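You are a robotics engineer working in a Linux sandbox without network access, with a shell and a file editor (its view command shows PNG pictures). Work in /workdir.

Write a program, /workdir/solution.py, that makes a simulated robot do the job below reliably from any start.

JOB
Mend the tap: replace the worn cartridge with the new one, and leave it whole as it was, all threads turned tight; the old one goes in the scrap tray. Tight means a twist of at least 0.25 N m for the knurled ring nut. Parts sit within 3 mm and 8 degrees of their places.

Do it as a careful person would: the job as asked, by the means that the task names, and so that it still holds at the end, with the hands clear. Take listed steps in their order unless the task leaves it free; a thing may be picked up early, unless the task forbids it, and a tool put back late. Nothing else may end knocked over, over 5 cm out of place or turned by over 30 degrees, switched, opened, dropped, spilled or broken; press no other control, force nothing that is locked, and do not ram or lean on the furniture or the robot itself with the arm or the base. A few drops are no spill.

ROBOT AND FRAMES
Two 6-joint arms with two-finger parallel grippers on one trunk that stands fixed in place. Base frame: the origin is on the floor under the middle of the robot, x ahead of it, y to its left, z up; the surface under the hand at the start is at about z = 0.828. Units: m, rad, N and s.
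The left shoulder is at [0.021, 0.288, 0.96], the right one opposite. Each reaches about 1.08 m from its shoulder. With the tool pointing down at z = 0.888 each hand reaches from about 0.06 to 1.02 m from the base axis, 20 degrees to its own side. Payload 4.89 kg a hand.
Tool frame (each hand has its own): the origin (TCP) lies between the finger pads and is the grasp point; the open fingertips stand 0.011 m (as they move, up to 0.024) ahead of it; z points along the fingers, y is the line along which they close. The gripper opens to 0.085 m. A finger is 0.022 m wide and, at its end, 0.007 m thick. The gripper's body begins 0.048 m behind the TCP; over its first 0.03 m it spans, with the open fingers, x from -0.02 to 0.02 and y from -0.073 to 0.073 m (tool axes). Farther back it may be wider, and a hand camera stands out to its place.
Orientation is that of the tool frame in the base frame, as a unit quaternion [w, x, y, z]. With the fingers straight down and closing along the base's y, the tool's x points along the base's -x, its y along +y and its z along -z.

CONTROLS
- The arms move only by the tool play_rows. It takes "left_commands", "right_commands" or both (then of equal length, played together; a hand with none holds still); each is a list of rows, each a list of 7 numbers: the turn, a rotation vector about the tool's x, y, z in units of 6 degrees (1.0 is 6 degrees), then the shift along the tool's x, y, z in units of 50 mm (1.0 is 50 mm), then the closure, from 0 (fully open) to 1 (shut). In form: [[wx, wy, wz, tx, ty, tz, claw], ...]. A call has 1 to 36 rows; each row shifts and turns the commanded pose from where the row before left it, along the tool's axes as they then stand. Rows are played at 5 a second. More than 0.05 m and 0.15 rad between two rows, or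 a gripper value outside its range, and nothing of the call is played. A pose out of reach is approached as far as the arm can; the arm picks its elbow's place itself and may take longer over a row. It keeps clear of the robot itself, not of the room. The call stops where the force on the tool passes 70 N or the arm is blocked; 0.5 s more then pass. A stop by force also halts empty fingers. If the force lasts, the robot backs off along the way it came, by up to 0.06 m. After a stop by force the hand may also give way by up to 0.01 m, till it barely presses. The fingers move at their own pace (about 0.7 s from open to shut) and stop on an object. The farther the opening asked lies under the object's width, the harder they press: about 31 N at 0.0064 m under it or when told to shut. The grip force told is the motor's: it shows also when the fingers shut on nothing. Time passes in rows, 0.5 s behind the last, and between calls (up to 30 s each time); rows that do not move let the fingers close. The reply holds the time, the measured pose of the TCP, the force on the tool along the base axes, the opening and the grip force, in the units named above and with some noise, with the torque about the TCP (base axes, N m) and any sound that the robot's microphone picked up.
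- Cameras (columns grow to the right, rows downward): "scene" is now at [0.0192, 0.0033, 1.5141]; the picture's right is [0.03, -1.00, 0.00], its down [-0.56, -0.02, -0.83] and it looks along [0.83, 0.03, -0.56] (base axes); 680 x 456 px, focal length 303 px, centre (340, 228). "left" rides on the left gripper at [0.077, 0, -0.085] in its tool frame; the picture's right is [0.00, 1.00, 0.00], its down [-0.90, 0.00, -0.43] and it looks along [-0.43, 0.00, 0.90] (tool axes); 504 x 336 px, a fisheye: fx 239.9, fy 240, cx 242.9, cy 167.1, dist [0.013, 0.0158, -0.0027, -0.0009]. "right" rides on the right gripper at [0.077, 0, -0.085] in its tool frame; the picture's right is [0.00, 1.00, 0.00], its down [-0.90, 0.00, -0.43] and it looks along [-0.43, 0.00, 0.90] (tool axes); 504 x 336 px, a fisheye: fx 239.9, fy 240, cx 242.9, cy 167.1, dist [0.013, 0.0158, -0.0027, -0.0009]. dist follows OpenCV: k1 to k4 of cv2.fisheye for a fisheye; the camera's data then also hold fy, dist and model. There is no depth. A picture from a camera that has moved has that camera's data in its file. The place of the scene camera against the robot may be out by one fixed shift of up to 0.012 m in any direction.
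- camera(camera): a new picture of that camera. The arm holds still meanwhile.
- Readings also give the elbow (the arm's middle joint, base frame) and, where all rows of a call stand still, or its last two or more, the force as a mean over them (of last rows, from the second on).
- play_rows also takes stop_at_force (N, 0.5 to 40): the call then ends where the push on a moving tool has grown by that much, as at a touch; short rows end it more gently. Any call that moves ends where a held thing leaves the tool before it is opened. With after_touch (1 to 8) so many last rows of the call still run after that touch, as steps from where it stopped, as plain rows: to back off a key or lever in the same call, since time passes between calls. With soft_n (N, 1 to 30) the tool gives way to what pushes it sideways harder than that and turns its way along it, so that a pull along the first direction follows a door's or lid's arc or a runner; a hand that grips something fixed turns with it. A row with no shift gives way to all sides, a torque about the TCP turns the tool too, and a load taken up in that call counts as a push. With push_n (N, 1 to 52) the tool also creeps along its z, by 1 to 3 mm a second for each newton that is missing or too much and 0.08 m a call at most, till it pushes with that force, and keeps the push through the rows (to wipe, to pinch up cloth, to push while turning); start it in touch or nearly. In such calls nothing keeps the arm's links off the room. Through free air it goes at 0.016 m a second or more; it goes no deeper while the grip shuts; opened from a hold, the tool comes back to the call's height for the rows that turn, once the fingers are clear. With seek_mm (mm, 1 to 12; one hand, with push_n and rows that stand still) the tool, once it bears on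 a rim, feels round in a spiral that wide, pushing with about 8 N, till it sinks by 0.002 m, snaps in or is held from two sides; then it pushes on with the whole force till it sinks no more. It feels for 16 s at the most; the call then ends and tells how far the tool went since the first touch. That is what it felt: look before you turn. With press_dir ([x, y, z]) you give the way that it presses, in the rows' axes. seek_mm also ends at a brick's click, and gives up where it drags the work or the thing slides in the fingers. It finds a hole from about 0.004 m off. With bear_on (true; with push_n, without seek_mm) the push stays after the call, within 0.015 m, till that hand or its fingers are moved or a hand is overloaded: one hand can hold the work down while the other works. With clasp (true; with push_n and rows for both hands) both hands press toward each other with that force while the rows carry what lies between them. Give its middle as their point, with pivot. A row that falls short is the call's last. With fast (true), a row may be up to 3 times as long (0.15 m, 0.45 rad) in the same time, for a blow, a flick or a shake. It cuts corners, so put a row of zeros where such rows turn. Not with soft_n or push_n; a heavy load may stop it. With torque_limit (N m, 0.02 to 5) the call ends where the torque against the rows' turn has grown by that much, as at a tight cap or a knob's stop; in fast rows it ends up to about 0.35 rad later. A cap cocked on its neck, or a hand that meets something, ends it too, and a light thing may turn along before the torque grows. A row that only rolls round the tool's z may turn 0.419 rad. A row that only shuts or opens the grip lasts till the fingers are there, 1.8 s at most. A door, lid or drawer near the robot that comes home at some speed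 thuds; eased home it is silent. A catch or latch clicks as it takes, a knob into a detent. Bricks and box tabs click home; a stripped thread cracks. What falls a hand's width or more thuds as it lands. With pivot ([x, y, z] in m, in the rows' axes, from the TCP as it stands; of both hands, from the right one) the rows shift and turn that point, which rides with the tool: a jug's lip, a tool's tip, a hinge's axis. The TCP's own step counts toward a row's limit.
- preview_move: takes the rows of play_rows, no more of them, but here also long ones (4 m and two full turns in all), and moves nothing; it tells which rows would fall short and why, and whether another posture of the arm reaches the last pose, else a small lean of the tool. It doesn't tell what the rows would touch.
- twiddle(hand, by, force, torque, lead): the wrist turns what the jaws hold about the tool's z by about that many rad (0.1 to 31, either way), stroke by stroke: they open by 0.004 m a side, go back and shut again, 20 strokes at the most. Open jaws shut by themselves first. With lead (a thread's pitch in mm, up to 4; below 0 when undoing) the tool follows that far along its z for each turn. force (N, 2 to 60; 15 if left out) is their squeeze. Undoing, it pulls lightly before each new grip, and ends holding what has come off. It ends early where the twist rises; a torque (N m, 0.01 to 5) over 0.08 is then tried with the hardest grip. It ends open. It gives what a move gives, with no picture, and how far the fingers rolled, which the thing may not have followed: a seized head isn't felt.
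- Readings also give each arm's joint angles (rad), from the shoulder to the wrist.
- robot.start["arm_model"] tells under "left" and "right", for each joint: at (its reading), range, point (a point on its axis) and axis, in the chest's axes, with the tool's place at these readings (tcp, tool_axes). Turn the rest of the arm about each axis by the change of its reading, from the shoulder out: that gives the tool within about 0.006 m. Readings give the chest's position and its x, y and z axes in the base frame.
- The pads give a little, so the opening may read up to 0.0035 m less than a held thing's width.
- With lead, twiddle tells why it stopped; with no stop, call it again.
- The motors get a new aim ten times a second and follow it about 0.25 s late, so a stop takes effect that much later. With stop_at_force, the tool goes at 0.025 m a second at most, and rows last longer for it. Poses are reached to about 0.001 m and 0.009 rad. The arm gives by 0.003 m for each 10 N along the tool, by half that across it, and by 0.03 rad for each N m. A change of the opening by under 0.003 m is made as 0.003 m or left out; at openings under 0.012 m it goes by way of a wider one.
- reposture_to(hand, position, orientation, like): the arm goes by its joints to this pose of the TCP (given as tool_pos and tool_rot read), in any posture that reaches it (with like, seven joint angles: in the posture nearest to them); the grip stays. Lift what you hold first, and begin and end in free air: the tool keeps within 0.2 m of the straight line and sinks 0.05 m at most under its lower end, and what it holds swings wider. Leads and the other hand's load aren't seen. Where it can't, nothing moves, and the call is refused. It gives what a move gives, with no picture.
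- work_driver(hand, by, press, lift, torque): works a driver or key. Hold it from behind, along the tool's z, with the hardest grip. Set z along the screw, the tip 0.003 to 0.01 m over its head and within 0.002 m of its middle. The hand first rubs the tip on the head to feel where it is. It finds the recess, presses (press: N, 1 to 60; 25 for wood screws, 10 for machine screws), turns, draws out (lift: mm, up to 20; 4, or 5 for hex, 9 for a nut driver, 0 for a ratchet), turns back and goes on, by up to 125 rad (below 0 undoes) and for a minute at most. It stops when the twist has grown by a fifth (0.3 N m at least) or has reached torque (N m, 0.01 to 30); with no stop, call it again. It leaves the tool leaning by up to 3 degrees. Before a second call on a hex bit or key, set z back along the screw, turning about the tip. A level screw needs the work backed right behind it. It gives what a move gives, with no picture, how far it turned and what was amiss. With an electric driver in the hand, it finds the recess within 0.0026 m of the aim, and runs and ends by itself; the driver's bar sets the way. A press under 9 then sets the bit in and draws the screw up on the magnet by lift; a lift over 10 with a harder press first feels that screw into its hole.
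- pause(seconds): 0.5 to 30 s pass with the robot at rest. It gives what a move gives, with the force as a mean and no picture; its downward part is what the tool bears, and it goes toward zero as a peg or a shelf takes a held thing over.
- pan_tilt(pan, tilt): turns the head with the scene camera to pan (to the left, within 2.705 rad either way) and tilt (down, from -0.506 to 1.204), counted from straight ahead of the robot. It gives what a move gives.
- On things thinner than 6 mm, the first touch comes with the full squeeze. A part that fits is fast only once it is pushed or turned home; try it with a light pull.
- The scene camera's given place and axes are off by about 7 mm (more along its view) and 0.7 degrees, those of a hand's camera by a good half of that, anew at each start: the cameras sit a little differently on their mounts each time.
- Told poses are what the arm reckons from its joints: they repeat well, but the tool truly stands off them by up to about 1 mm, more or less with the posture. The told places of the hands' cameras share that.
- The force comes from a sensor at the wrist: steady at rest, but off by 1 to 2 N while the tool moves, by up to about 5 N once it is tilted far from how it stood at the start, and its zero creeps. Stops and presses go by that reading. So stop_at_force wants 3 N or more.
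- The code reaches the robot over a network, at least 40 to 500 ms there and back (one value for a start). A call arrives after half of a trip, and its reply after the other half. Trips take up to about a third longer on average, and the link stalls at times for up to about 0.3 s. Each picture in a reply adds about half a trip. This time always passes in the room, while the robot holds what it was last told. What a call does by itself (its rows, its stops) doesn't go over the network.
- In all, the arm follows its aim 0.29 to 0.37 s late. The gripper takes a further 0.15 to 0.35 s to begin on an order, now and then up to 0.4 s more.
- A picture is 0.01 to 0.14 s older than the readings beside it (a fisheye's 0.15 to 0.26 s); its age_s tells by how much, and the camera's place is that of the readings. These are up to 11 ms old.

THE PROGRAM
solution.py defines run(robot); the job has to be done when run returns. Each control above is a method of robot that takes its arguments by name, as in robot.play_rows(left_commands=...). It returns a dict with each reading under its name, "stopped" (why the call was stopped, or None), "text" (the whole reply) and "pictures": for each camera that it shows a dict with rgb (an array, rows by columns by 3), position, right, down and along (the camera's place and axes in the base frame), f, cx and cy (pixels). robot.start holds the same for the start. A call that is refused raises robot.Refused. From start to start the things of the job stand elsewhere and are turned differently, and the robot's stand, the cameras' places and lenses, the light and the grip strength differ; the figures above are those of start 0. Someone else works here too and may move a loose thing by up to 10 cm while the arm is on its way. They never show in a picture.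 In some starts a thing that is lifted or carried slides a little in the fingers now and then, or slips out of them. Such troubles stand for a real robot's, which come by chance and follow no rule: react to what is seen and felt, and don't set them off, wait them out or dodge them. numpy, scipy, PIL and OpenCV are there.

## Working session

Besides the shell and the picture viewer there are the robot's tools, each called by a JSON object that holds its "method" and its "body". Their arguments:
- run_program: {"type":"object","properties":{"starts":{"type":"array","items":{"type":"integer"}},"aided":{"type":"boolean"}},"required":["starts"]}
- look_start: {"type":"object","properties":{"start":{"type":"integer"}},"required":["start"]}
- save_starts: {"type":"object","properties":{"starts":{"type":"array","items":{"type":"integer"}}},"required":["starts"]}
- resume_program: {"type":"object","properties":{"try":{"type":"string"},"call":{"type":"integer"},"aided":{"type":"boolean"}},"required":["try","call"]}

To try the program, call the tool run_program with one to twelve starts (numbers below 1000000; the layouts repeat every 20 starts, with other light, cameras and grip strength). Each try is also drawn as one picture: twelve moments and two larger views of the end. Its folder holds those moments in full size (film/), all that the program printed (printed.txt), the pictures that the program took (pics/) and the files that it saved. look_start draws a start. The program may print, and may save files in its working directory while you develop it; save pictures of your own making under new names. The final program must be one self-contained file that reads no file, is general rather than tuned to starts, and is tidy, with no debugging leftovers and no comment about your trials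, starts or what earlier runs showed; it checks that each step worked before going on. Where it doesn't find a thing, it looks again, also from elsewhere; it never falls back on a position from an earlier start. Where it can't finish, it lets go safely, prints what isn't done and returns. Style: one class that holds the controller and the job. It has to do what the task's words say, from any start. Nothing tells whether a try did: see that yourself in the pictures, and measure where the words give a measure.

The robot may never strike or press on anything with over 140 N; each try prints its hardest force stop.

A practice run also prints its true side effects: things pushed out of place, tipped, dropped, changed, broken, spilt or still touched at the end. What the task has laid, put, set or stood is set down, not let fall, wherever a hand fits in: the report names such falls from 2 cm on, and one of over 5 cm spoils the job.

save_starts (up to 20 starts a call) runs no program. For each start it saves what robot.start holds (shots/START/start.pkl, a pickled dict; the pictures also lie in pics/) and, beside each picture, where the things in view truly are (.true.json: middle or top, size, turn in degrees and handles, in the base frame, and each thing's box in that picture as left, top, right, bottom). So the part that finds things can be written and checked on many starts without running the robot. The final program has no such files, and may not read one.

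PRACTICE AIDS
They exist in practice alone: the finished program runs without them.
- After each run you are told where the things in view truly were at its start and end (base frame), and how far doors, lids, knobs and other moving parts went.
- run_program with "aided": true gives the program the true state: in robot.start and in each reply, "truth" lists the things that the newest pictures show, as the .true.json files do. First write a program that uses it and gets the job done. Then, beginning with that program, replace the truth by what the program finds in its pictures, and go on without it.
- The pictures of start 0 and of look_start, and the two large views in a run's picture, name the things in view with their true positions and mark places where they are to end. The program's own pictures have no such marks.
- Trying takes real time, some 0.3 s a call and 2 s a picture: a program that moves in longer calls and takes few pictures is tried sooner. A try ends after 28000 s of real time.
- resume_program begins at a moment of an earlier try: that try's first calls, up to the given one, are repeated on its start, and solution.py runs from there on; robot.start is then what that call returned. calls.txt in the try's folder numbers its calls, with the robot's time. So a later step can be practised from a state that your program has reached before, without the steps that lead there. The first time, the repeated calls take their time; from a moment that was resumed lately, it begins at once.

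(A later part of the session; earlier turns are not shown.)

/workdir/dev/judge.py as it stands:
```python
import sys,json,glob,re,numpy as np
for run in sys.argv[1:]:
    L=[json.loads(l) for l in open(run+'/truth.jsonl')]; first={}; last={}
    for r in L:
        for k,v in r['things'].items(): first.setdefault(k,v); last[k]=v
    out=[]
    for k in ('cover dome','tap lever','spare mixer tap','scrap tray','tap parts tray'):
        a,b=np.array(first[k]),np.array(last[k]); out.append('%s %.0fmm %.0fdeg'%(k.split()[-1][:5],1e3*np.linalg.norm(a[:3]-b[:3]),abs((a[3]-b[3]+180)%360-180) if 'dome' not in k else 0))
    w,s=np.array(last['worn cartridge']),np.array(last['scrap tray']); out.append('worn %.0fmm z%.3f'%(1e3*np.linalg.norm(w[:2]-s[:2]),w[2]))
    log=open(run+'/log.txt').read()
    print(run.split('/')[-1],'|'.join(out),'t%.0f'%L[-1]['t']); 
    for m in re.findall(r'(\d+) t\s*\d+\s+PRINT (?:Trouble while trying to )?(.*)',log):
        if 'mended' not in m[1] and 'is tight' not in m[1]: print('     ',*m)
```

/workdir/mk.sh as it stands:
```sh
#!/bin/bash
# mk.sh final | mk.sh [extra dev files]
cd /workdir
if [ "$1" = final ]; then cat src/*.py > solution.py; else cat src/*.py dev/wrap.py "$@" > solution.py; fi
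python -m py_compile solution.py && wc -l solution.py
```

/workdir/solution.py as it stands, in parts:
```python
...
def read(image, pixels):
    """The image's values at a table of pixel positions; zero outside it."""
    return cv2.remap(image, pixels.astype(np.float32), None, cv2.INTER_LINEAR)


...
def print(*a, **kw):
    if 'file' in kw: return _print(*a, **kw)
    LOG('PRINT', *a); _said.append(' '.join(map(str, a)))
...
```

{"method": "run_program", "body": {"starts": [260,264,265,269,272,279,278,280,284,289,292,268], "aided": true}}

```text
start 260: the program ran to its end; ended at 694 s after 335 calls; force stops 0; side effects: none; picture: runs/052_start260/film.png
truly, at the start (base frame, m): spare mixer tap middle [0.641, -0.061, 0.895], turned -92.0 degrees; new cartridge middle [0.626, 0.15, 0.868], turned 168.0 degrees; cover dome middle [0.672, -0.062, 0.964], turned -92.0 degrees; tap lever middle [0.639, -0.061, 0.999], turned -92.0 degrees; scrap tray top [0.573, -0.257, 0.832], turned -104.0 degrees; tap parts tray middle [0.621, 0.234, 0.834], turned -82.0 degrees
truly, at the end (base frame, m): spare mixer tap middle [0.641, -0.061, 0.895], turned -92.0 degrees; cover dome middle [0.672, -0.062, 0.964], turned -92.0 degrees; tap lever middle [0.639, -0.06, 0.999], turned -93.0 degrees; worn cartridge middle [0.573, -0.259, 0.868], turned -105.0 degrees; scrap tray top [0.573, -0.257, 0.832], turned -104.0 degrees
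truly, parts that move: battery tester test button slides from 0 (shut) to 3 (open) mm: -0 at the start, -0 to -0 on the way, -0 at the end; scent diffuser mist button slides from 0 (shut) to 3 (open) mm: -0 at the start, -0 to -0 on the way, -0 at the end; ultraviolet box lid turns from 0 (shut) to 100 (open) degrees: -0 at the start, -0 to -0 on the way, -0 at the end; top centre bench drawer slides from 0 (shut) to 380 (open) mm: 0 at the start, 0 to 0 on the way, 0 at the end; wax warmer heat dial turns from 0 (shut) to 180 (open) degrees: 0 at the start, 0 to 0 on the way, 0 at the end; middle centre bench drawer slides from 0 (shut) to 380 (open) mm: 0 at the start, 0 to 0 on the way, 0 at the end; top right bench drawer slides from 0 (shut) to 380 (open) mm: 0 at the start, 0 to 0 on the way, 0 at the end
t 694.0 calls 335 cpu 43 leaf 18 troubles 0 The tap is mended.

start 264: the program ran to its end; ended at 773 s after 334 calls; force stops 0; side effects: none; picture: runs/052_start264/film.png
truly, at the start (base frame, m): spare mixer tap middle [0.559, 0.069, 0.895], turned -59.0 degrees; new cartridge middle [0.584, 0.251, 0.868], turned 61.0 degrees; cover dome middle [0.585, 0.085, 0.964], turned -59.0 degrees; tap lever middle [0.557, 0.069, 0.999], turned -59.0 degrees; scrap tray top [0.511, -0.137, 0.832], turned -99.0 degrees; scrap tray middle [0.511, -0.137, 0.843], turned -99.0 degrees; tap parts tray middle [0.564, 0.34, 0.834], turned -90.0 degrees; measuring jug middle [0.79, 0.37, 0.9], turned 110.0 degrees; reading glasses middle [0.76, 0.15, 0.849], turned -78.0 degrees; rechargeable battery middle [0.73, -0.15, 0.853], turned -80.0 degrees
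truly, at the end (base frame, m): spare mixer tap middle [0.559, 0.069, 0.895], turned -59.0 degrees; cover dome middle [0.585, 0.085, 0.964], turned -59.0 degrees; tap lever middle [0.557, 0.068, 0.999], turned -58.0 degrees; worn cartridge middle [0.51, -0.14, 0.868], turned -69.0 degrees; scrap tray top [0.511, -0.137, 0.832], turned -99.0 degrees; mixer tap leaflet middle [0.561, 0.709, 0.961], turned -96.0 degrees
truly, parts that move: battery tester test button slides from 0 (shut) to 3 (open) mm: -0 at the start, -0 to -0 on the way, -0 at the end; ultraviolet box lid turns from 0 (shut) to 100 (open) degrees: -0 at the start, -0 to -0 on the way, -0 at the end; top centre bench drawer slides from 0 (shut) to 380 (open) mm: 0 at the start, 0 to 0 on the way, 0 at the end; wax warmer heat dial turns from 0 (shut) to 180 (open) degrees: 0 at the start, 0 to 0 on the way, 0 at the end; middle centre bench drawer slides from 0 (shut) to 380 (open) mm: 0 at the start, 0 to 0 on the way, 0 at the end; top right bench drawer slides from 0 (shut) to 380 (open) mm: 0 at the start, 0 to 0 on the way, 0 at the end
t 772.7 calls 334 cpu 43 leaf 16 troubles 0 The tap is mended.

start 265: the program ran to its end; ended at 790 s after 408 calls; force stops 0; side effects: none; picture: runs/052_start265/film.png
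truly, at the start (base frame, m): spare mixer tap middle [0.602, 0.007, 0.895], turned -111.0 degrees; new cartridge middle [0.557, 0.187, 0.868], turned 175.0 degrees; cover dome middle [0.631, -0.004, 0.964], turned -111.0 degrees; tap lever middle [0.6, 0.008, 0.999], turned -111.0 degrees; scrap tray top [0.529, -0.236, 0.832], turned -81.0 degrees; tap parts tray middle [0.564, 0.279, 0.834], turned -92.0 degrees; scrap tray middle [0.529, -0.236, 0.843], turned -81.0 degrees; measuring jug middle [0.79, 0.32, 0.9], turned 110.0 degrees; reading glasses middle [0.76, 0.1, 0.849], turned -78.0 degrees; battery tester test button middle [0.746, -0.284, 0.851], slid to -0.0 (shut 0.0, open 0.003); rechargeable battery middle [0.73, -0.2, 0.853], turned -80.0 degrees
truly, at the end (base frame, m): spare mixer tap middle [0.602, 0.007, 0.895], turned -111.0 degrees; cover dome middle [0.631, -0.004, 0.964], turned -112.0 degrees; tap lever middle [0.6, 0.008, 0.999], turned -111.0 degrees; worn cartridge middle [0.528, -0.237, 0.868], turned -114.0 degrees; scrap tray top [0.529, -0.236, 0.832], turned -81.0 degrees; mixer tap leaflet middle [0.573, 0.66, 0.961], turned -92.0 degrees
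truly, parts that move: battery tester test button slides from 0 (shut) to 3 (open) mm: -0 at the start, -0 to -0 on the way, -0 at the end; scent diffuser lid turns from 0 (shut) to 110 (open) degrees: -0 at the start, -0 to -0 on the way, -0 at the end; scent diffuser mist button slides from 0 (shut) to 3 (open) mm: -0 at the start, -0 to -0 on the way, -0 at the end; ultraviolet box lid turns from 0 (shut) to 100 (open) degrees: -0 at the start, -0 to -0 on the way, -0 at the end; ultraviolet box start button slides from 0 (shut) to 3 (open) mm: -0 at the start, -0 to -0 on the way, -0 at the end; top centre bench drawer slides from 0 (shut) to 380 (open) mm: 0 at the start, 0 to 0 on the way, 0 at the end; wax warmer heat dial turns from 0 (shut) to 180 (open) degrees: 0 at the start, 0 to 0 on the way, 0 at the end; middle centre bench drawer slides from 0 (shut) to 380 (open) mm: 0 at the start, 0 to 0 on the way, 0 at the end
t 790.0 calls 408 cpu 49 leaf 32 troubles 2 The tap is mended.

start 269: the program ran to its end; ended at 947 s after 409 calls; force stops 0; side effects: none; picture: runs/052_start269/film.png
truly, at the start (base frame, m): spare mixer tap middle [0.527, 0.045, 0.895], turned -120.0 degrees; new cartridge middle [0.555, 0.212, 0.868], turned 61.0 degrees; cover dome middle [0.554, 0.03, 0.964], turned -120.0 degrees; tap lever middle [0.525, 0.046, 0.999], turned -120.0 degrees; scrap tray top [0.553, -0.192, 0.832], turned -100.0 degrees; scrap tray middle [0.553, -0.192, 0.843], turned -100.0 degrees; tap parts tray middle [0.507, 0.316, 0.834], turned -84.0 degrees; rechargeable battery middle [0.68, -0.15, 0.853], turned -80.0 degrees; measuring jug middle [0.74, 0.37, 0.9], turned 110.0 degrees; rechargeable battery middle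 [0.7, -0.115, 0.853], turned -80.0 degrees; battery tester test button middle [0.696, -0.234, 0.851], slid to -0.0 (shut 0.0, open 0.003); reading glasses middle [0.71, 0.15, 0.849], turned -78.0 degrees
truly, at the end (base frame, m): spare mixer tap middle [0.527, 0.045, 0.895], turned -120.0 degrees; cover dome middle [0.554, 0.03, 0.964], turned -118.0 degrees; tap lever middle [0.526, 0.046, 0.999], turned -120.0 degrees; worn cartridge middle [0.553, -0.193, 0.868], turned -132.0 degrees; scrap tray top [0.553, -0.192, 0.832], turned -100.0 degrees; mixer tap leaflet middle [0.505, 0.701, 0.961], turned -88.0 degrees
truly, parts that move: battery tester test button slides from 0 (shut) to 3 (open) mm: -0 at the start, -0 to -0 on the way, -0 at the end; ultraviolet box lid turns from 0 (shut) to 100 (open) degrees: -0 at the start, -0 to -0 on the way, -0 at the end; ultraviolet box start button slides from 0 (shut) to 3 (open) mm: -0 at the start, -0 to -0 on the way, -0 at the end; top centre bench drawer slides from 0 (shut) to 380 (open) mm: 0 at the start, 0 to 0 on the way, 0 at the end; wax warmer heat dial turns from 0 (shut) to 180 (open) degrees: 0 at the start, 0 to 0 on the way, 0 at the end; middle centre bench drawer slides from 0 (shut) to 380 (open) mm: 0 at the start, 0 to 0 on the way, 0 at the end; ultrasonic cleaner start button slides from 0 (shut) to 3 (open) mm: -0 at the start, -0 to -0 on the way, -0 at the end; top right bench drawer slides from 0 (shut) to 380 (open) mm: 0 at the start, 0 to 0 on the way, 0 at the end
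t 947.1 calls 409 cpu 80 leaf 41 troubles 2 The tap is mended.

start 272: the program ran to its end; ended at 785 s after 410 calls; force stops 0; side effects: none; picture: runs/052_start272/film.png
truly, at the start (base frame, m): spare mixer tap middle [0.613, 0.008, 0.895], turned -71.0 degrees; new cartridge middle [0.595, 0.217, 0.868], turned 36.0 degrees; cover dome middle [0.642, 0.018, 0.964], turned -71.0 degrees; tap lever middle [0.611, 0.008, 0.999], turned -71.0 degrees; scrap tray top [0.597, -0.205, 0.832], turned -122.0 degrees; tap parts tray middle [0.614, 0.29, 0.834], turned -90.0 degrees; scrap tray middle [0.597, -0.205, 0.843], turned -122.0 degrees
truly, at the end (base frame, m): spare mixer tap middle [0.613, 0.008, 0.895], turned -71.0 degrees; cover dome middle [0.642, 0.018, 0.964], turned -69.0 degrees; tap lever middle [0.611, 0.008, 0.999], turned -72.0 degrees; worn cartridge middle [0.597, -0.205, 0.868], turned -67.0 degrees; scrap tray top [0.597, -0.205, 0.832], turned -122.0 degrees
truly, parts that move: battery tester test button slides from 0 (shut) to 3 (open) mm: -0 at the start, -0 to -0 on the way, -0 at the end; ultraviolet box lid turns from 0 (shut) to 100 (open) degrees: -0 at the start, -0 to -0 on the way, -0 at the end; top centre bench drawer slides from 0 (shut) to 380 (open) mm: 0 at the start, 0 to 0 on the way, 0 at the end; wax warmer heat dial turns from 0 (shut) to 180 (open) degrees: 0 at the start, 0 to 0 on the way, 0 at the end; middle centre bench drawer slides from 0 (shut) to 380 (open) mm: 0 at the start, 0 to 0 on the way, 0 at the end; ultrasonic cleaner start button slides from 0 (shut) to 3 (open) mm: -0 at the start, -0 to -0 on the way, -0 at the end; top right bench drawer slides from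 0 (shut) to 380 (open) mm: 0 at the start, 0 to 0 on the way, 0 at the end
t 785.2 calls 410 cpu 53 leaf 28 troubles 2 The tap is mended.

start 279: the program ran to its end; ended at 707 s after 330 calls; force stops 0; side effects: none; picture: runs/052_start279/film.png
truly, at the start (base frame, m): spare mixer tap middle [0.653, 0.095, 0.895], turned -80.0 degrees; new cartridge middle [0.756, 0.247, 0.868], turned -6.0 degrees; cover dome middle [0.683, 0.101, 0.964], turned -80.0 degrees; tap lever middle [0.651, 0.095, 0.999], turned -80.0 degrees; scrap tray top [0.652, -0.159, 0.832], turned -63.0 degrees; scrap tray middle [0.652, -0.159, 0.843], turned -63.0 degrees; tap parts tray middle [0.682, 0.349, 0.834], turned -93.0 degrees
truly, at the end (base frame, m): spare mixer tap middle [0.653, 0.095, 0.895], turned -80.0 degrees; cover dome middle [0.684, 0.1, 0.964], turned -80.0 degrees; tap lever middle [0.652, 0.095, 0.999], turned -80.0 degrees; worn cartridge middle [0.653, -0.159, 0.868], turned -96.0 degrees; scrap tray top [0.652, -0.159, 0.832], turned -63.0 degrees
truly, parts that move: top centre bench drawer slides from 0 (shut) to 380 (open) mm: 0 at the start, 0 to 0 on the way, 0 at the end; battery tester test button slides from 0 (shut) to 3 (open) mm: -0 at the start, -0 to -0 on the way, -0 at the end; ultraviolet box lid turns from 0 (shut) to 100 (open) degrees: -0 at the start, -0 to -0 on the way, -0 at the end; top right bench drawer slides from 0 (shut) to 380 (open) mm: 0 at the start, 0 to 0 on the way, 0 at the end; ultraviolet box start button slides from 0 (shut) to 3 (open) mm: -0 at the start, -0 to -0 on the way, -0 at the end; wax warmer heat dial turns from 0 (shut) to 180 (open) degrees: 0 at the start,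 0 to 0 on the way, 0 at the end; middle centre bench drawer slides from 0 (shut) to 380 (open) mm: 0 at the start, 0 to 0 on the way, 0 at the end; ultrasonic cleaner start button slides from 0 (shut) to 3 (open) mm: -0 at the start, -0 to -0 on the way, -0 at the end
t 707.3 calls 330 cpu 40 leaf 36 troubles 0 The tap is mended.

start 278: the program ran to its end; ended at 753 s after 336 calls; force stops 0; side effects: none; picture: runs/052_start278/film.png
truly, at the start (base frame, m): spare mixer tap middle [0.732, 0.045, 0.895], turned -103.0 degrees; new cartridge middle [0.647, 0.239, 0.868], turned -127.0 degrees; cover dome middle [0.762, 0.038, 0.964], turned -103.0 degrees; tap lever middle [0.73, 0.045, 0.999], turned -103.0 degrees; scrap tray top [0.775, -0.183, 0.832], turned -79.0 degrees
truly, at the end (base frame, m): spare mixer tap middle [0.732, 0.045, 0.895], turned -103.0 degrees; cover dome middle [0.762, 0.038, 0.964], turned -103.0 degrees; tap lever middle [0.73, 0.045, 0.999], turned -103.0 degrees; worn cartridge middle [0.775, -0.184, 0.868], turned -110.0 degrees; scrap tray top [0.775, -0.183, 0.832], turned -79.0 degrees
truly, parts that move: battery tester test button slides from 0 (shut) to 3 (open) mm: -0 at the start, -0 to -0 on the way, -0 at the end; scent diffuser mist button slides from 0 (shut) to 3 (open) mm: -0 at the start, -0 to -0 on the way, -0 at the end; ultraviolet box lid turns from 0 (shut) to 100 (open) degrees: -0 at the start, -0 to -0 on the way, -0 at the end; top centre bench drawer slides from 0 (shut) to 380 (open) mm: 0 at the start, 0 to 0 on the way, 0 at the end; wax warmer heat dial turns from 0 (shut) to 180 (open) degrees: 0 at the start, 0 to 0 on the way, 0 at the end; middle centre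 bench drawer slides from 0 (shut) to 380 (open) mm: 0 at the start, 0 to 0 on the way, 0 at the end; top right bench drawer slides from 0 (shut) to 380 (open) mm: 0 at the start, 0 to 0 on the way, 0 at the end; electric toothbrush power button slides from 0 (shut) to 3 (open) mm: -0 at the start, -0 to -0 on the way, -0 at the end
t 753.0 calls 336 cpu 42 leaf 52 troubles 0 The tap is mended.

start 280: the program ran to its end; ended at 706 s after 330 calls; force stops 0; side effects: none; picture: runs/052_start280/film.png
truly, at the start (base frame, m): spare mixer tap middle [0.641, -0.061, 0.895], turned -92.0 degrees; new cartridge middle [0.626, 0.15, 0.868], turned 168.0 degrees; cover dome middle [0.672, -0.062, 0.964], turned -92.0 degrees; tap lever middle [0.639, -0.06, 0.999], turned -92.0 degrees; scrap tray top [0.573, -0.257, 0.832], turned -104.0 degrees; scrap tray middle [0.573, -0.257, 0.843], turned -104.0 degrees; tap parts tray middle [0.621, 0.235, 0.834], turned -82.0 degrees; rechargeable battery middle [0.78, -0.25, 0.853], turned -80.0 degrees; rechargeable battery middle [0.8, -0.215, 0.853], turned -80.0 degrees; battery tester test button middle [0.796, -0.334, 0.851], slid to -0.0 (shut 0.0, open 0.003)
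truly, at the end (base frame, m): spare mixer tap middle [0.641, -0.06, 0.895], turned -92.0 degrees; cover dome middle [0.672, -0.062, 0.964], turned -91.0 degrees; tap lever middle [0.639, -0.061, 0.999], turned -92.0 degrees; worn cartridge middle [0.574, -0.257, 0.868], turned -105.0 degrees; scrap tray top [0.573, -0.257, 0.832], turned -104.0 degrees
truly, parts that move: battery tester test button slides from 0 (shut) to 3 (open) mm: -0 at the start, -0 to -0 on the way, -0 at the end; scent diffuser lid turns from 0 (shut) to 110 (open) degrees: -0 at the start, -0 to -0 on the way, -0 at the end; scent diffuser mist button slides from 0 (shut) to 3 (open) mm: -0 at the start, -0 to -0 on the way, -0 at the end; ultraviolet box lid turns from 0 (shut) to 100 (open) degrees: -0 at the start, -0 to -0 on the way, -0 at the end; top right bench drawer slides from 0 (shut) to 380 (open) mm: 0 at the start, 0 to 0 on the way, 0 at the end; top centre bench drawer slides from 0 (shut) to 380 (open) mm: 0 at the start, 0 to 0 on the way, 0 at the end; wax warmer heat dial turns from 0 (shut) to 180 (open) degrees: 0 at the start, 0 to 0 on the way, 0 at the end; middle centre bench drawer slides from 0 (shut) to 380 (open) mm: 0 at the start, 0 to 0 on the way, 0 at the end
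t 705.6 calls 330 cpu 41 leaf 18 troubles 0 The tap is mended.

start 284: the program ran to its end; ended at 1324 s after 496 calls; force stops 0; side effects: none; picture: runs/052_start284/film.png
truly, at the start (base frame, m): spare mixer tap middle [0.559, 0.069, 0.895], turned -59.0 degrees; new cartridge middle [0.585, 0.251, 0.868], turned 61.0 degrees; cover dome middle [0.585, 0.085, 0.964], turned -59.0 degrees; tap lever middle [0.557, 0.068, 0.999], turned -59.0 degrees; scrap tray top [0.511, -0.137, 0.832], turned -99.0 degrees; tap parts tray middle [0.564, 0.34, 0.834], turned -90.0 degrees; scrap tray middle [0.511, -0.137, 0.843], turned -99.0 degrees; measuring jug middle [0.79, 0.37, 0.9], turned 110.0 degrees
truly, at the end (base frame, m): spare mixer tap middle [0.559, 0.069, 0.895], turned -59.0 degrees; cover dome middle [0.585, 0.085, 0.964], turned -59.0 degrees; tap lever middle [0.557, 0.068, 0.999], turned -58.0 degrees; worn cartridge middle [0.509, -0.139, 0.868], turned -69.0 degrees; scrap tray top [0.511, -0.137, 0.832], turned -99.0 degrees; mixer tap leaflet middle [0.561, 0.709, 0.961], turned -96.0 degrees
truly, parts that move: battery tester test button slides from 0 (shut) to 3 (open) mm: -0 at the start, -0 to -0 on the way, -0 at the end; ultraviolet box lid turns from 0 (shut) to 100 (open) degrees: -0 at the start, -0 to -0 on the way, -0 at the end; top centre bench drawer slides from 0 (shut) to 380 (open) mm: 0 at the start, 0 to 0 on the way, 0 at the end; wax warmer heat dial turns from 0 (shut) to 180 (open) degrees: 0 at the start, 0 to 0 on the way, 0 at the end; ultrasonic cleaner start button slides from 0 (shut) to 3 (open) mm: -0 at the start, -0 to -0 on the way, -0 at the end; ultrasonic cleaner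 lid turns from 0 (shut) to 100 (open) degrees: -0 at the start, -0 to -0 on the way, -0 at the end; middle centre bench drawer slides from 0 (shut) to 380 (open) mm: 0 at the start, 0 to 0 on the way, 0 at the end; top right bench drawer slides from 0 (shut) to 380 (open) mm: 0 at the start, 0 to 0 on the way, 0 at the end
t 1324.2 calls 496 cpu 273 leaf 22 troubles 2 The tap is mended.

start 289: the program ran to its end; ended at 699 s after 336 calls; force stops 0; side effects: none; picture: runs/052_start289/film.png
truly, at the start (base frame, m): spare mixer tap middle [0.527, 0.045, 0.895], turned -120.0 degrees; new cartridge middle [0.555, 0.212, 0.868], turned 61.0 degrees; cover dome middle [0.554, 0.03, 0.964], turned -120.0 degrees; tap lever middle [0.525, 0.046, 0.999], turned -120.0 degrees; scrap tray top [0.553, -0.192, 0.832], turned -100.0 degrees; battery tester test button middle [0.696, -0.234, 0.851], slid to -0.0 (shut 0.0, open 0.003); scrap tray middle [0.553, -0.192, 0.843], turned -100.0 degrees; rechargeable battery middle [0.68, -0.15, 0.853], turned -80.0 degrees; ultraviolet box lid middle [0.734, -0.43, 0.885], turned to -0.0 degrees (shut 0.0, open 100.0); battery tester middle [0.73, -0.23, 0.848], turned -84.0 degrees; rechargeable battery middle [0.7, -0.115, 0.853], turned -80.0 degrees; ultraviolet box middle [0.716, -0.43, 0.853], turned -90.0 degrees; tap parts tray middle [0.507, 0.316, 0.834], turned -84.0 degrees; ultraviolet box start button middle [0.663, -0.51, 0.861], slid to -0.0 (shut 0.0, open 0.003); reading glasses middle [0.71, 0.15, 0.849], turned -78.0 degrees; measuring jug middle [0.74, 0.37, 0.9], turned 110.0 degrees
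truly, at the end (base frame, m): spare mixer tap middle [0.527, 0.045, 0.895], turned -120.0 degrees; cover dome middle [0.554, 0.03, 0.964], turned -120.0 degrees; tap lever middle [0.526, 0.047, 0.999], turned -120.0 degrees; worn cartridge middle [0.554, -0.193, 0.868], turned -131.0 degrees; scrap tray top [0.553, -0.192, 0.832], turned -100.0 degrees; mixer tap leaflet middle [0.505, 0.701, 0.961], turned -88.0 degrees
truly, parts that move: battery tester test button slides from 0 (shut) to 3 (open) mm: -0 at the start, -0 to -0 on the way, -0 at the end; ultraviolet box lid turns from 0 (shut) to 100 (open) degrees: -0 at the start, -0 to -0 on the way, -0 at the end; ultraviolet box start button slides from 0 (shut) to 3 (open) mm: -0 at the start, -0 to -0 on the way, -0 at the end; electric toothbrush power button slides from 0 (shut) to 3 (open) mm: -0 at the start, -0 to -0 on the way, -0 at the end; scent diffuser mist button slides from 0 (shut) to 3 (open) mm: -0 at the start, -0 to -0 on the way, -0 at the end; top centre bench drawer slides from 0 (shut) to 380 (open) mm: 0 at the start, 0 to 0 on the way, 0 at the end; wax warmer heat dial turns from 0 (shut) to 180 (open) degrees: 0 at the start, 0 to 0 on the way, 0 at the end; middle centre bench drawer slides from 0 (shut) to 380 (open) mm: 0 at the start, 0 to 0 on the way, 0 at the end
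t 699.3 calls 336 cpu 41 leaf 55 troubles 0 The tap is mended.

start 292: the program ran to its end; ended at 767 s after 334 calls; force stops 0; side effects: none; picture: runs/052_start292/film.png
truly, at the start (base frame, m): spare mixer tap middle [0.613, 0.008, 0.895], turned -71.0 degrees; new cartridge middle [0.595, 0.217, 0.868], turned 36.0 degrees; cover dome middle [0.642, 0.018, 0.964], turned -71.0 degrees; tap lever middle [0.611, 0.008, 0.999], turned -71.0 degrees; scrap tray top [0.597, -0.205, 0.832], turned -122.0 degrees; tap parts tray middle [0.614, 0.29, 0.834], turned -90.0 degrees; measuring jug middle [0.84, 0.32, 0.9], turned 110.0 degrees
truly, at the end (base frame, m): spare mixer tap middle [0.613, 0.008, 0.895], turned -71.0 degrees; cover dome middle [0.642, 0.018, 0.964], turned -69.0 degrees; tap lever middle [0.611, 0.008, 0.999], turned -72.0 degrees; worn cartridge middle [0.597, -0.204, 0.868], turned -59.0 degrees; scrap tray top [0.597, -0.205, 0.832], turned -122.0 degrees
truly, parts that move: battery tester test button slides from 0 (shut) to 3 (open) mm: -0 at the start, -0 to -0 on the way, -0 at the end; ultraviolet box lid turns from 0 (shut) to 100 (open) degrees: -0 at the start, -0 to -0 on the way, -0 at the end; top right bench drawer slides from 0 (shut) to 380 (open) mm: 0 at the start, 0 to 0 on the way, 0 at the end; top centre bench drawer slides from 0 (shut) to 380 (open) mm: 0 at the start, 0 to 0 on the way, 0 at the end; wax warmer heat dial turns from 0 (shut) to 180 (open) degrees: 0 at the start, 0 to 0 on the way, 0 at the end; middle centre bench drawer slides from 0 (shut) to 380 (open) mm: 0 at the start, 0 to 0 on the way, 0 at the end; ultrasonic cleaner start button slides from 0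 (shut) to 3 (open) mm: -0 at the start, -0 to -0 on the way, -0 at the end
t 766.8 calls 334 cpu 40 leaf 29 troubles 0 The tap is mended.

start 268: the program ran to its end; ended at 958 s after 379 calls; force stops 0; side effects: none; picture: runs/052_start268/film.png
truly, at the start (base frame, m): spare mixer tap middle [0.689, -0.102, 0.895], turned -101.0 degrees; new cartridge middle [0.693, 0.104, 0.868], turned 131.0 degrees; cover dome middle [0.719, -0.108, 0.964], turned -101.0 degrees; tap lever middle [0.687, -0.102, 0.999], turned -101.0 degrees; scrap tray top [0.714, -0.354, 0.832], turned -99.0 degrees; scrap tray middle [0.714, -0.354, 0.843], turned -99.0 degrees; rechargeable battery middle [0.83, -0.3, 0.853], turned -80.0 degrees; battery tester test button middle [0.846, -0.384, 0.851], slid to -0.0 (shut 0.0, open 0.003); rechargeable battery middle [0.85, -0.265, 0.853], turned -80.0 degrees; battery tester middle [0.88, -0.38, 0.848], turned -84.0 degrees; ultraviolet box lid middle [0.884, -0.58, 0.885], turned to -0.0 degrees (shut 0.0, open 100.0)
truly, at the end (base frame, m): spare mixer tap middle [0.689, -0.102, 0.895], turned -101.0 degrees; cover dome middle [0.719, -0.108, 0.964], turned -94.0 degrees; tap lever middle [0.688, -0.102, 0.999], turned -102.0 degrees; worn cartridge middle [0.714, -0.355, 0.868], turned -99.0 degrees; scrap tray top [0.714, -0.354, 0.832], turned -99.0 degrees
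truly, parts that move: battery tester test button slides from 0 (shut) to 3 (open) mm: -0 at the start, -0 to -0 on the way, -0 at the end; ultraviolet box lid turns from 0 (shut) to 100 (open) degrees: -0 at the start, -0 to -0 on the way, -0 at the end; scent diffuser mist button slides from 0 (shut) to 3 (open) mm: -0 at the start, -0 to -0 on the way, -0 at the end; electric toothbrush power button slides from 0 (shut) to 3 (open) mm: -0 at the start, -0 to -0 on the way, -0 at the end; ultraviolet box start button slides from 0 (shut) to 3 (open) mm: -0 at the start, -0 to -0 on the way, -0 at the end; wax warmer heat dial turns from 0 (shut) to 180 (open) degrees: 0 at the start, 0 to 0 on the way, 0 at the end; top centre bench drawer slides from 0 (shut) to 380 (open) mm: 0 at the start, 0 to 0 on the way, 0 at the end; middle centre bench drawer slides from 0 (shut) to 380 (open) mm: 0 at the start, 0 to 0 on the way, 0 at the end
t 957.3 calls 379 cpu 99 leaf 57 troubles 1 The tap is mended.
```

```bash
cd /workdir; python dev/judge.py runs/052_* | grep -v "^052.*" | wc -l; python dev/judge.py runs/052_* | cut -c1-140 | grep -B1 "^   "; for r in 284 269; do echo == $r; grep -E "inspect|PRINT|> (any_grip|stand_up)" runs/052_start$r/log.txt | cut -c1-150; done
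```

```text
9
052_start265 dome 0mm 0deg|lever 0mm 0deg|tap 0mm 0deg|tray 0mm 0deg|tray 0mm 0deg|worn 1mm z0.868 t790
      150 take off the ring nut: the nut slid in the fingers
      174 take off the ring nut: the nut does not come free
052_start268 dome 0mm 0deg|lever 1mm 1deg|tap 0mm 0deg|tray 0mm 0deg|tray 2mm 0deg|worn 1mm z0.868 t957
      313 press on the lever: the lever slipped out of the fingers
052_start269 dome 0mm 0deg|lever 1mm 0deg|tap 0mm 0deg|tray 0mm 0deg|tray 0mm 0deg|worn 1mm z0.868 t947
      69 take off the lever: the lever slipped out of the fingers
      271 screw the ring nut tight: the nut slipped out of the fingers
052_start272 dome 0mm 0deg|lever 0mm 1deg|tap 0mm 0deg|tray 0mm 0deg|tray 0mm 0deg|worn 0mm z0.868 t785
      142 take off the ring nut: the nut slid in the fingers
      167 take off the ring nut: the nut does not come free
--
052_start284 dome 0mm 0deg|lever 0mm 1deg|tap 0mm 0deg|tray 0mm 0deg|tray 0mm 0deg|worn 3mm z0.868 t1324
      59 take off the lever: the lever slipped out of the fingers
      106 take off the lever: the lever cannot be passed on like this
== 284
 59 t141  PRINT Trouble while trying to take off the lever: the lever slipped out of the fingers
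 73 t170    = inspect left lever at [556.4  70.4 998. ] q0.13 err [-128.5 -222.7  191.7] yaw 126.1 tilt 36.0/90 cpu14
 92 t231    = inspect left lever at [700.9 265.6 848. ] q0.57 err [-0.7 -0.3  1.6] yaw 11.2 tilt 91.3/90 cpu17
 92 t231   > any_grip left lever
104 t271   > stand_up lever
106 t273  PRINT Trouble while trying to take off the lever: the lever cannot be passed on like this
136 t342    = inspect left lever at [502.7 376.1 847. ] q0.45 err [-0.9 -0.2  1. ] yaw 17.1 tilt 92.4/90 cpu58
156 t414    = inspect left lever at [516.9 409.6 848. ] q0.43 err [ 1.  -1.1  3.1] yaw -1.3 tilt 89.5/90 cpu52
172 t491    = inspect left lever at [724.9 201.6 848. ] q0.23 err [ 273.5 -220.    -0.7] yaw 112.5 tilt 114.4/90 cpu49
192 t572    = inspect left lever at [492.9 337.6 848. ] q0.55 err [-1.  -0.   1.2] yaw 2.4 tilt 90.3/90 cpu39
192 t572   > any_grip left lever
203 t627   > stand_up lever
431 t1184   PRINT The ring nut is tight at 0.51 N m.
496 t1324  PRINT The tap is mended.
== 269
 69 t146  PRINT Trouble while trying to take off the lever: the lever slipped out of the fingers
 85 t182    = inspect left lever at [505.8 152.6 843. ] q0.63 err [-0.2 -1.   0.9] yaw -1.5 tilt 175.8/175 cpu31
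 85 t182   > any_grip left lever
 95 t232   > stand_up lever
271 t626  PRINT Trouble while trying to screw the ring nut tight: the nut slipped out of the fingers
289 t669      = inspect left nut at [566.4 295.9 847. ] q0.86 err [ 0.2  0.2 -0.4] yaw -140.6 tilt 0.7/0 cpu5
343 t819   PRINT The ring nut is tight at 0.45 N m.
409 t947  PRINT The tap is mended.
```

```bash
cd /workdir; ./mk.sh final; awk 'length>120 {print FILENAME": "FNR": "length}' solution.py; python -m pyflakes solution.py 2>&1 | head; grep -n "open(\|pickle\|truth\|import " solution.py; sed -n 40,112p solution.py; python - <<'E'
import re,ast
s=open('/workdir/solution.py').read(); t=ast.parse(s)
names=[n.name for n in ast.walk(t) if isinstance(n,ast.FunctionDef)]+[x.id for n in t.body if isinstance(n,ast.Assign) for tg in n.targets for x in ast.walk(tg) if isinstance(x,ast.Name)]
print('used once only:',[n for n in set(names) if len(re.findall(r'\b'+n+r'\b',s))<2])
E
cp solution.py /tmp/final_v14.py
```

```text
1532 solution.py
python3.13: No module named pyflakes
7:from itertools import product
8:from types import SimpleNamespace
10:import cv2
11:import numpy as np
12:from scipy.spatial import cKDTree
13:from scipy.spatial.transform import Rotation
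    return upright(where[:3, 3], angle) @ shifted(where, -where[:3, 3])


def carry(by, points):
    return points @ by[:3, :3].T + by[:3, 3]


def inverse(of):
    return np.linalg.inv(of)


def rotation_vector(matrix):
    return Rotation.from_matrix(matrix[:3, :3]).as_rotvec()


def angle_between(a, b):
    return np.linalg.norm(rotation_vector(inverse(a) @ b))


def tilt_of(of):
    return np.arccos(np.clip(of[2, 2], -1, 1))


def yaw_of(of):
    """The turn about the vertical, told by the y axis, which stays level when a tool is pitched."""
    return np.arctan2(-of[0, 1], of[1, 1])


def tool_down(place, yaw=0.0, pitch=0.0):
    """A tool pose with the fingers down; a pitch leans their tips away from the hand camera's side."""
    return upright(place, yaw) @ pose(turn=(0, np.pi - pitch, 0))


def tool_across(place, closing):
    """A tool pose that closes along this direction, with the fingers as far down as that allows."""
    along = unit(closing * closing[2] - UP)
    return pose(place, rotation_vector(np.c_[np.cross(closing, along), closing, along]))


def wrap(angle, period=TURN):
    return (angle + period / 2) % period - period / 2


def first(entry):
    return entry[0]


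def unit(vectors):
    return vectors / (np.linalg.norm(vectors, axis=-1, keepdims=True) + 1e-12)


def distance(a, b):
    """The level distance between two poses."""
    return np.linalg.norm(a[:2, 3] - b[:2, 3])


def lattice(low, high, step):
    """Points that fill a box, at most a step apart."""
    lines = [np.linspace(a, b, int(np.ceil((b - a) / step)) + 1) for a, b in zip(low, high)]
    return np.stack(np.meshgrid(*lines), -1).reshape(-1, 3)


def way_down(points):
    """The points, and where they pass when they are lowered to their places."""
    return points + np.reshape([0, 0.03, 0.06], (3, 1, 1)) * UP


def grid(radius, step):
    """Level shifts, a step apart, that reach the radius on every side."""
    line = step * np.arange(-np.ceil(radius / step), np.ceil(radius / step) + 1)
    return np.array([[x, y, 0] for x in line for y in line])

# ---------------------------------------------------------------------------------------------- shapes
used once only: ['__init__']
```

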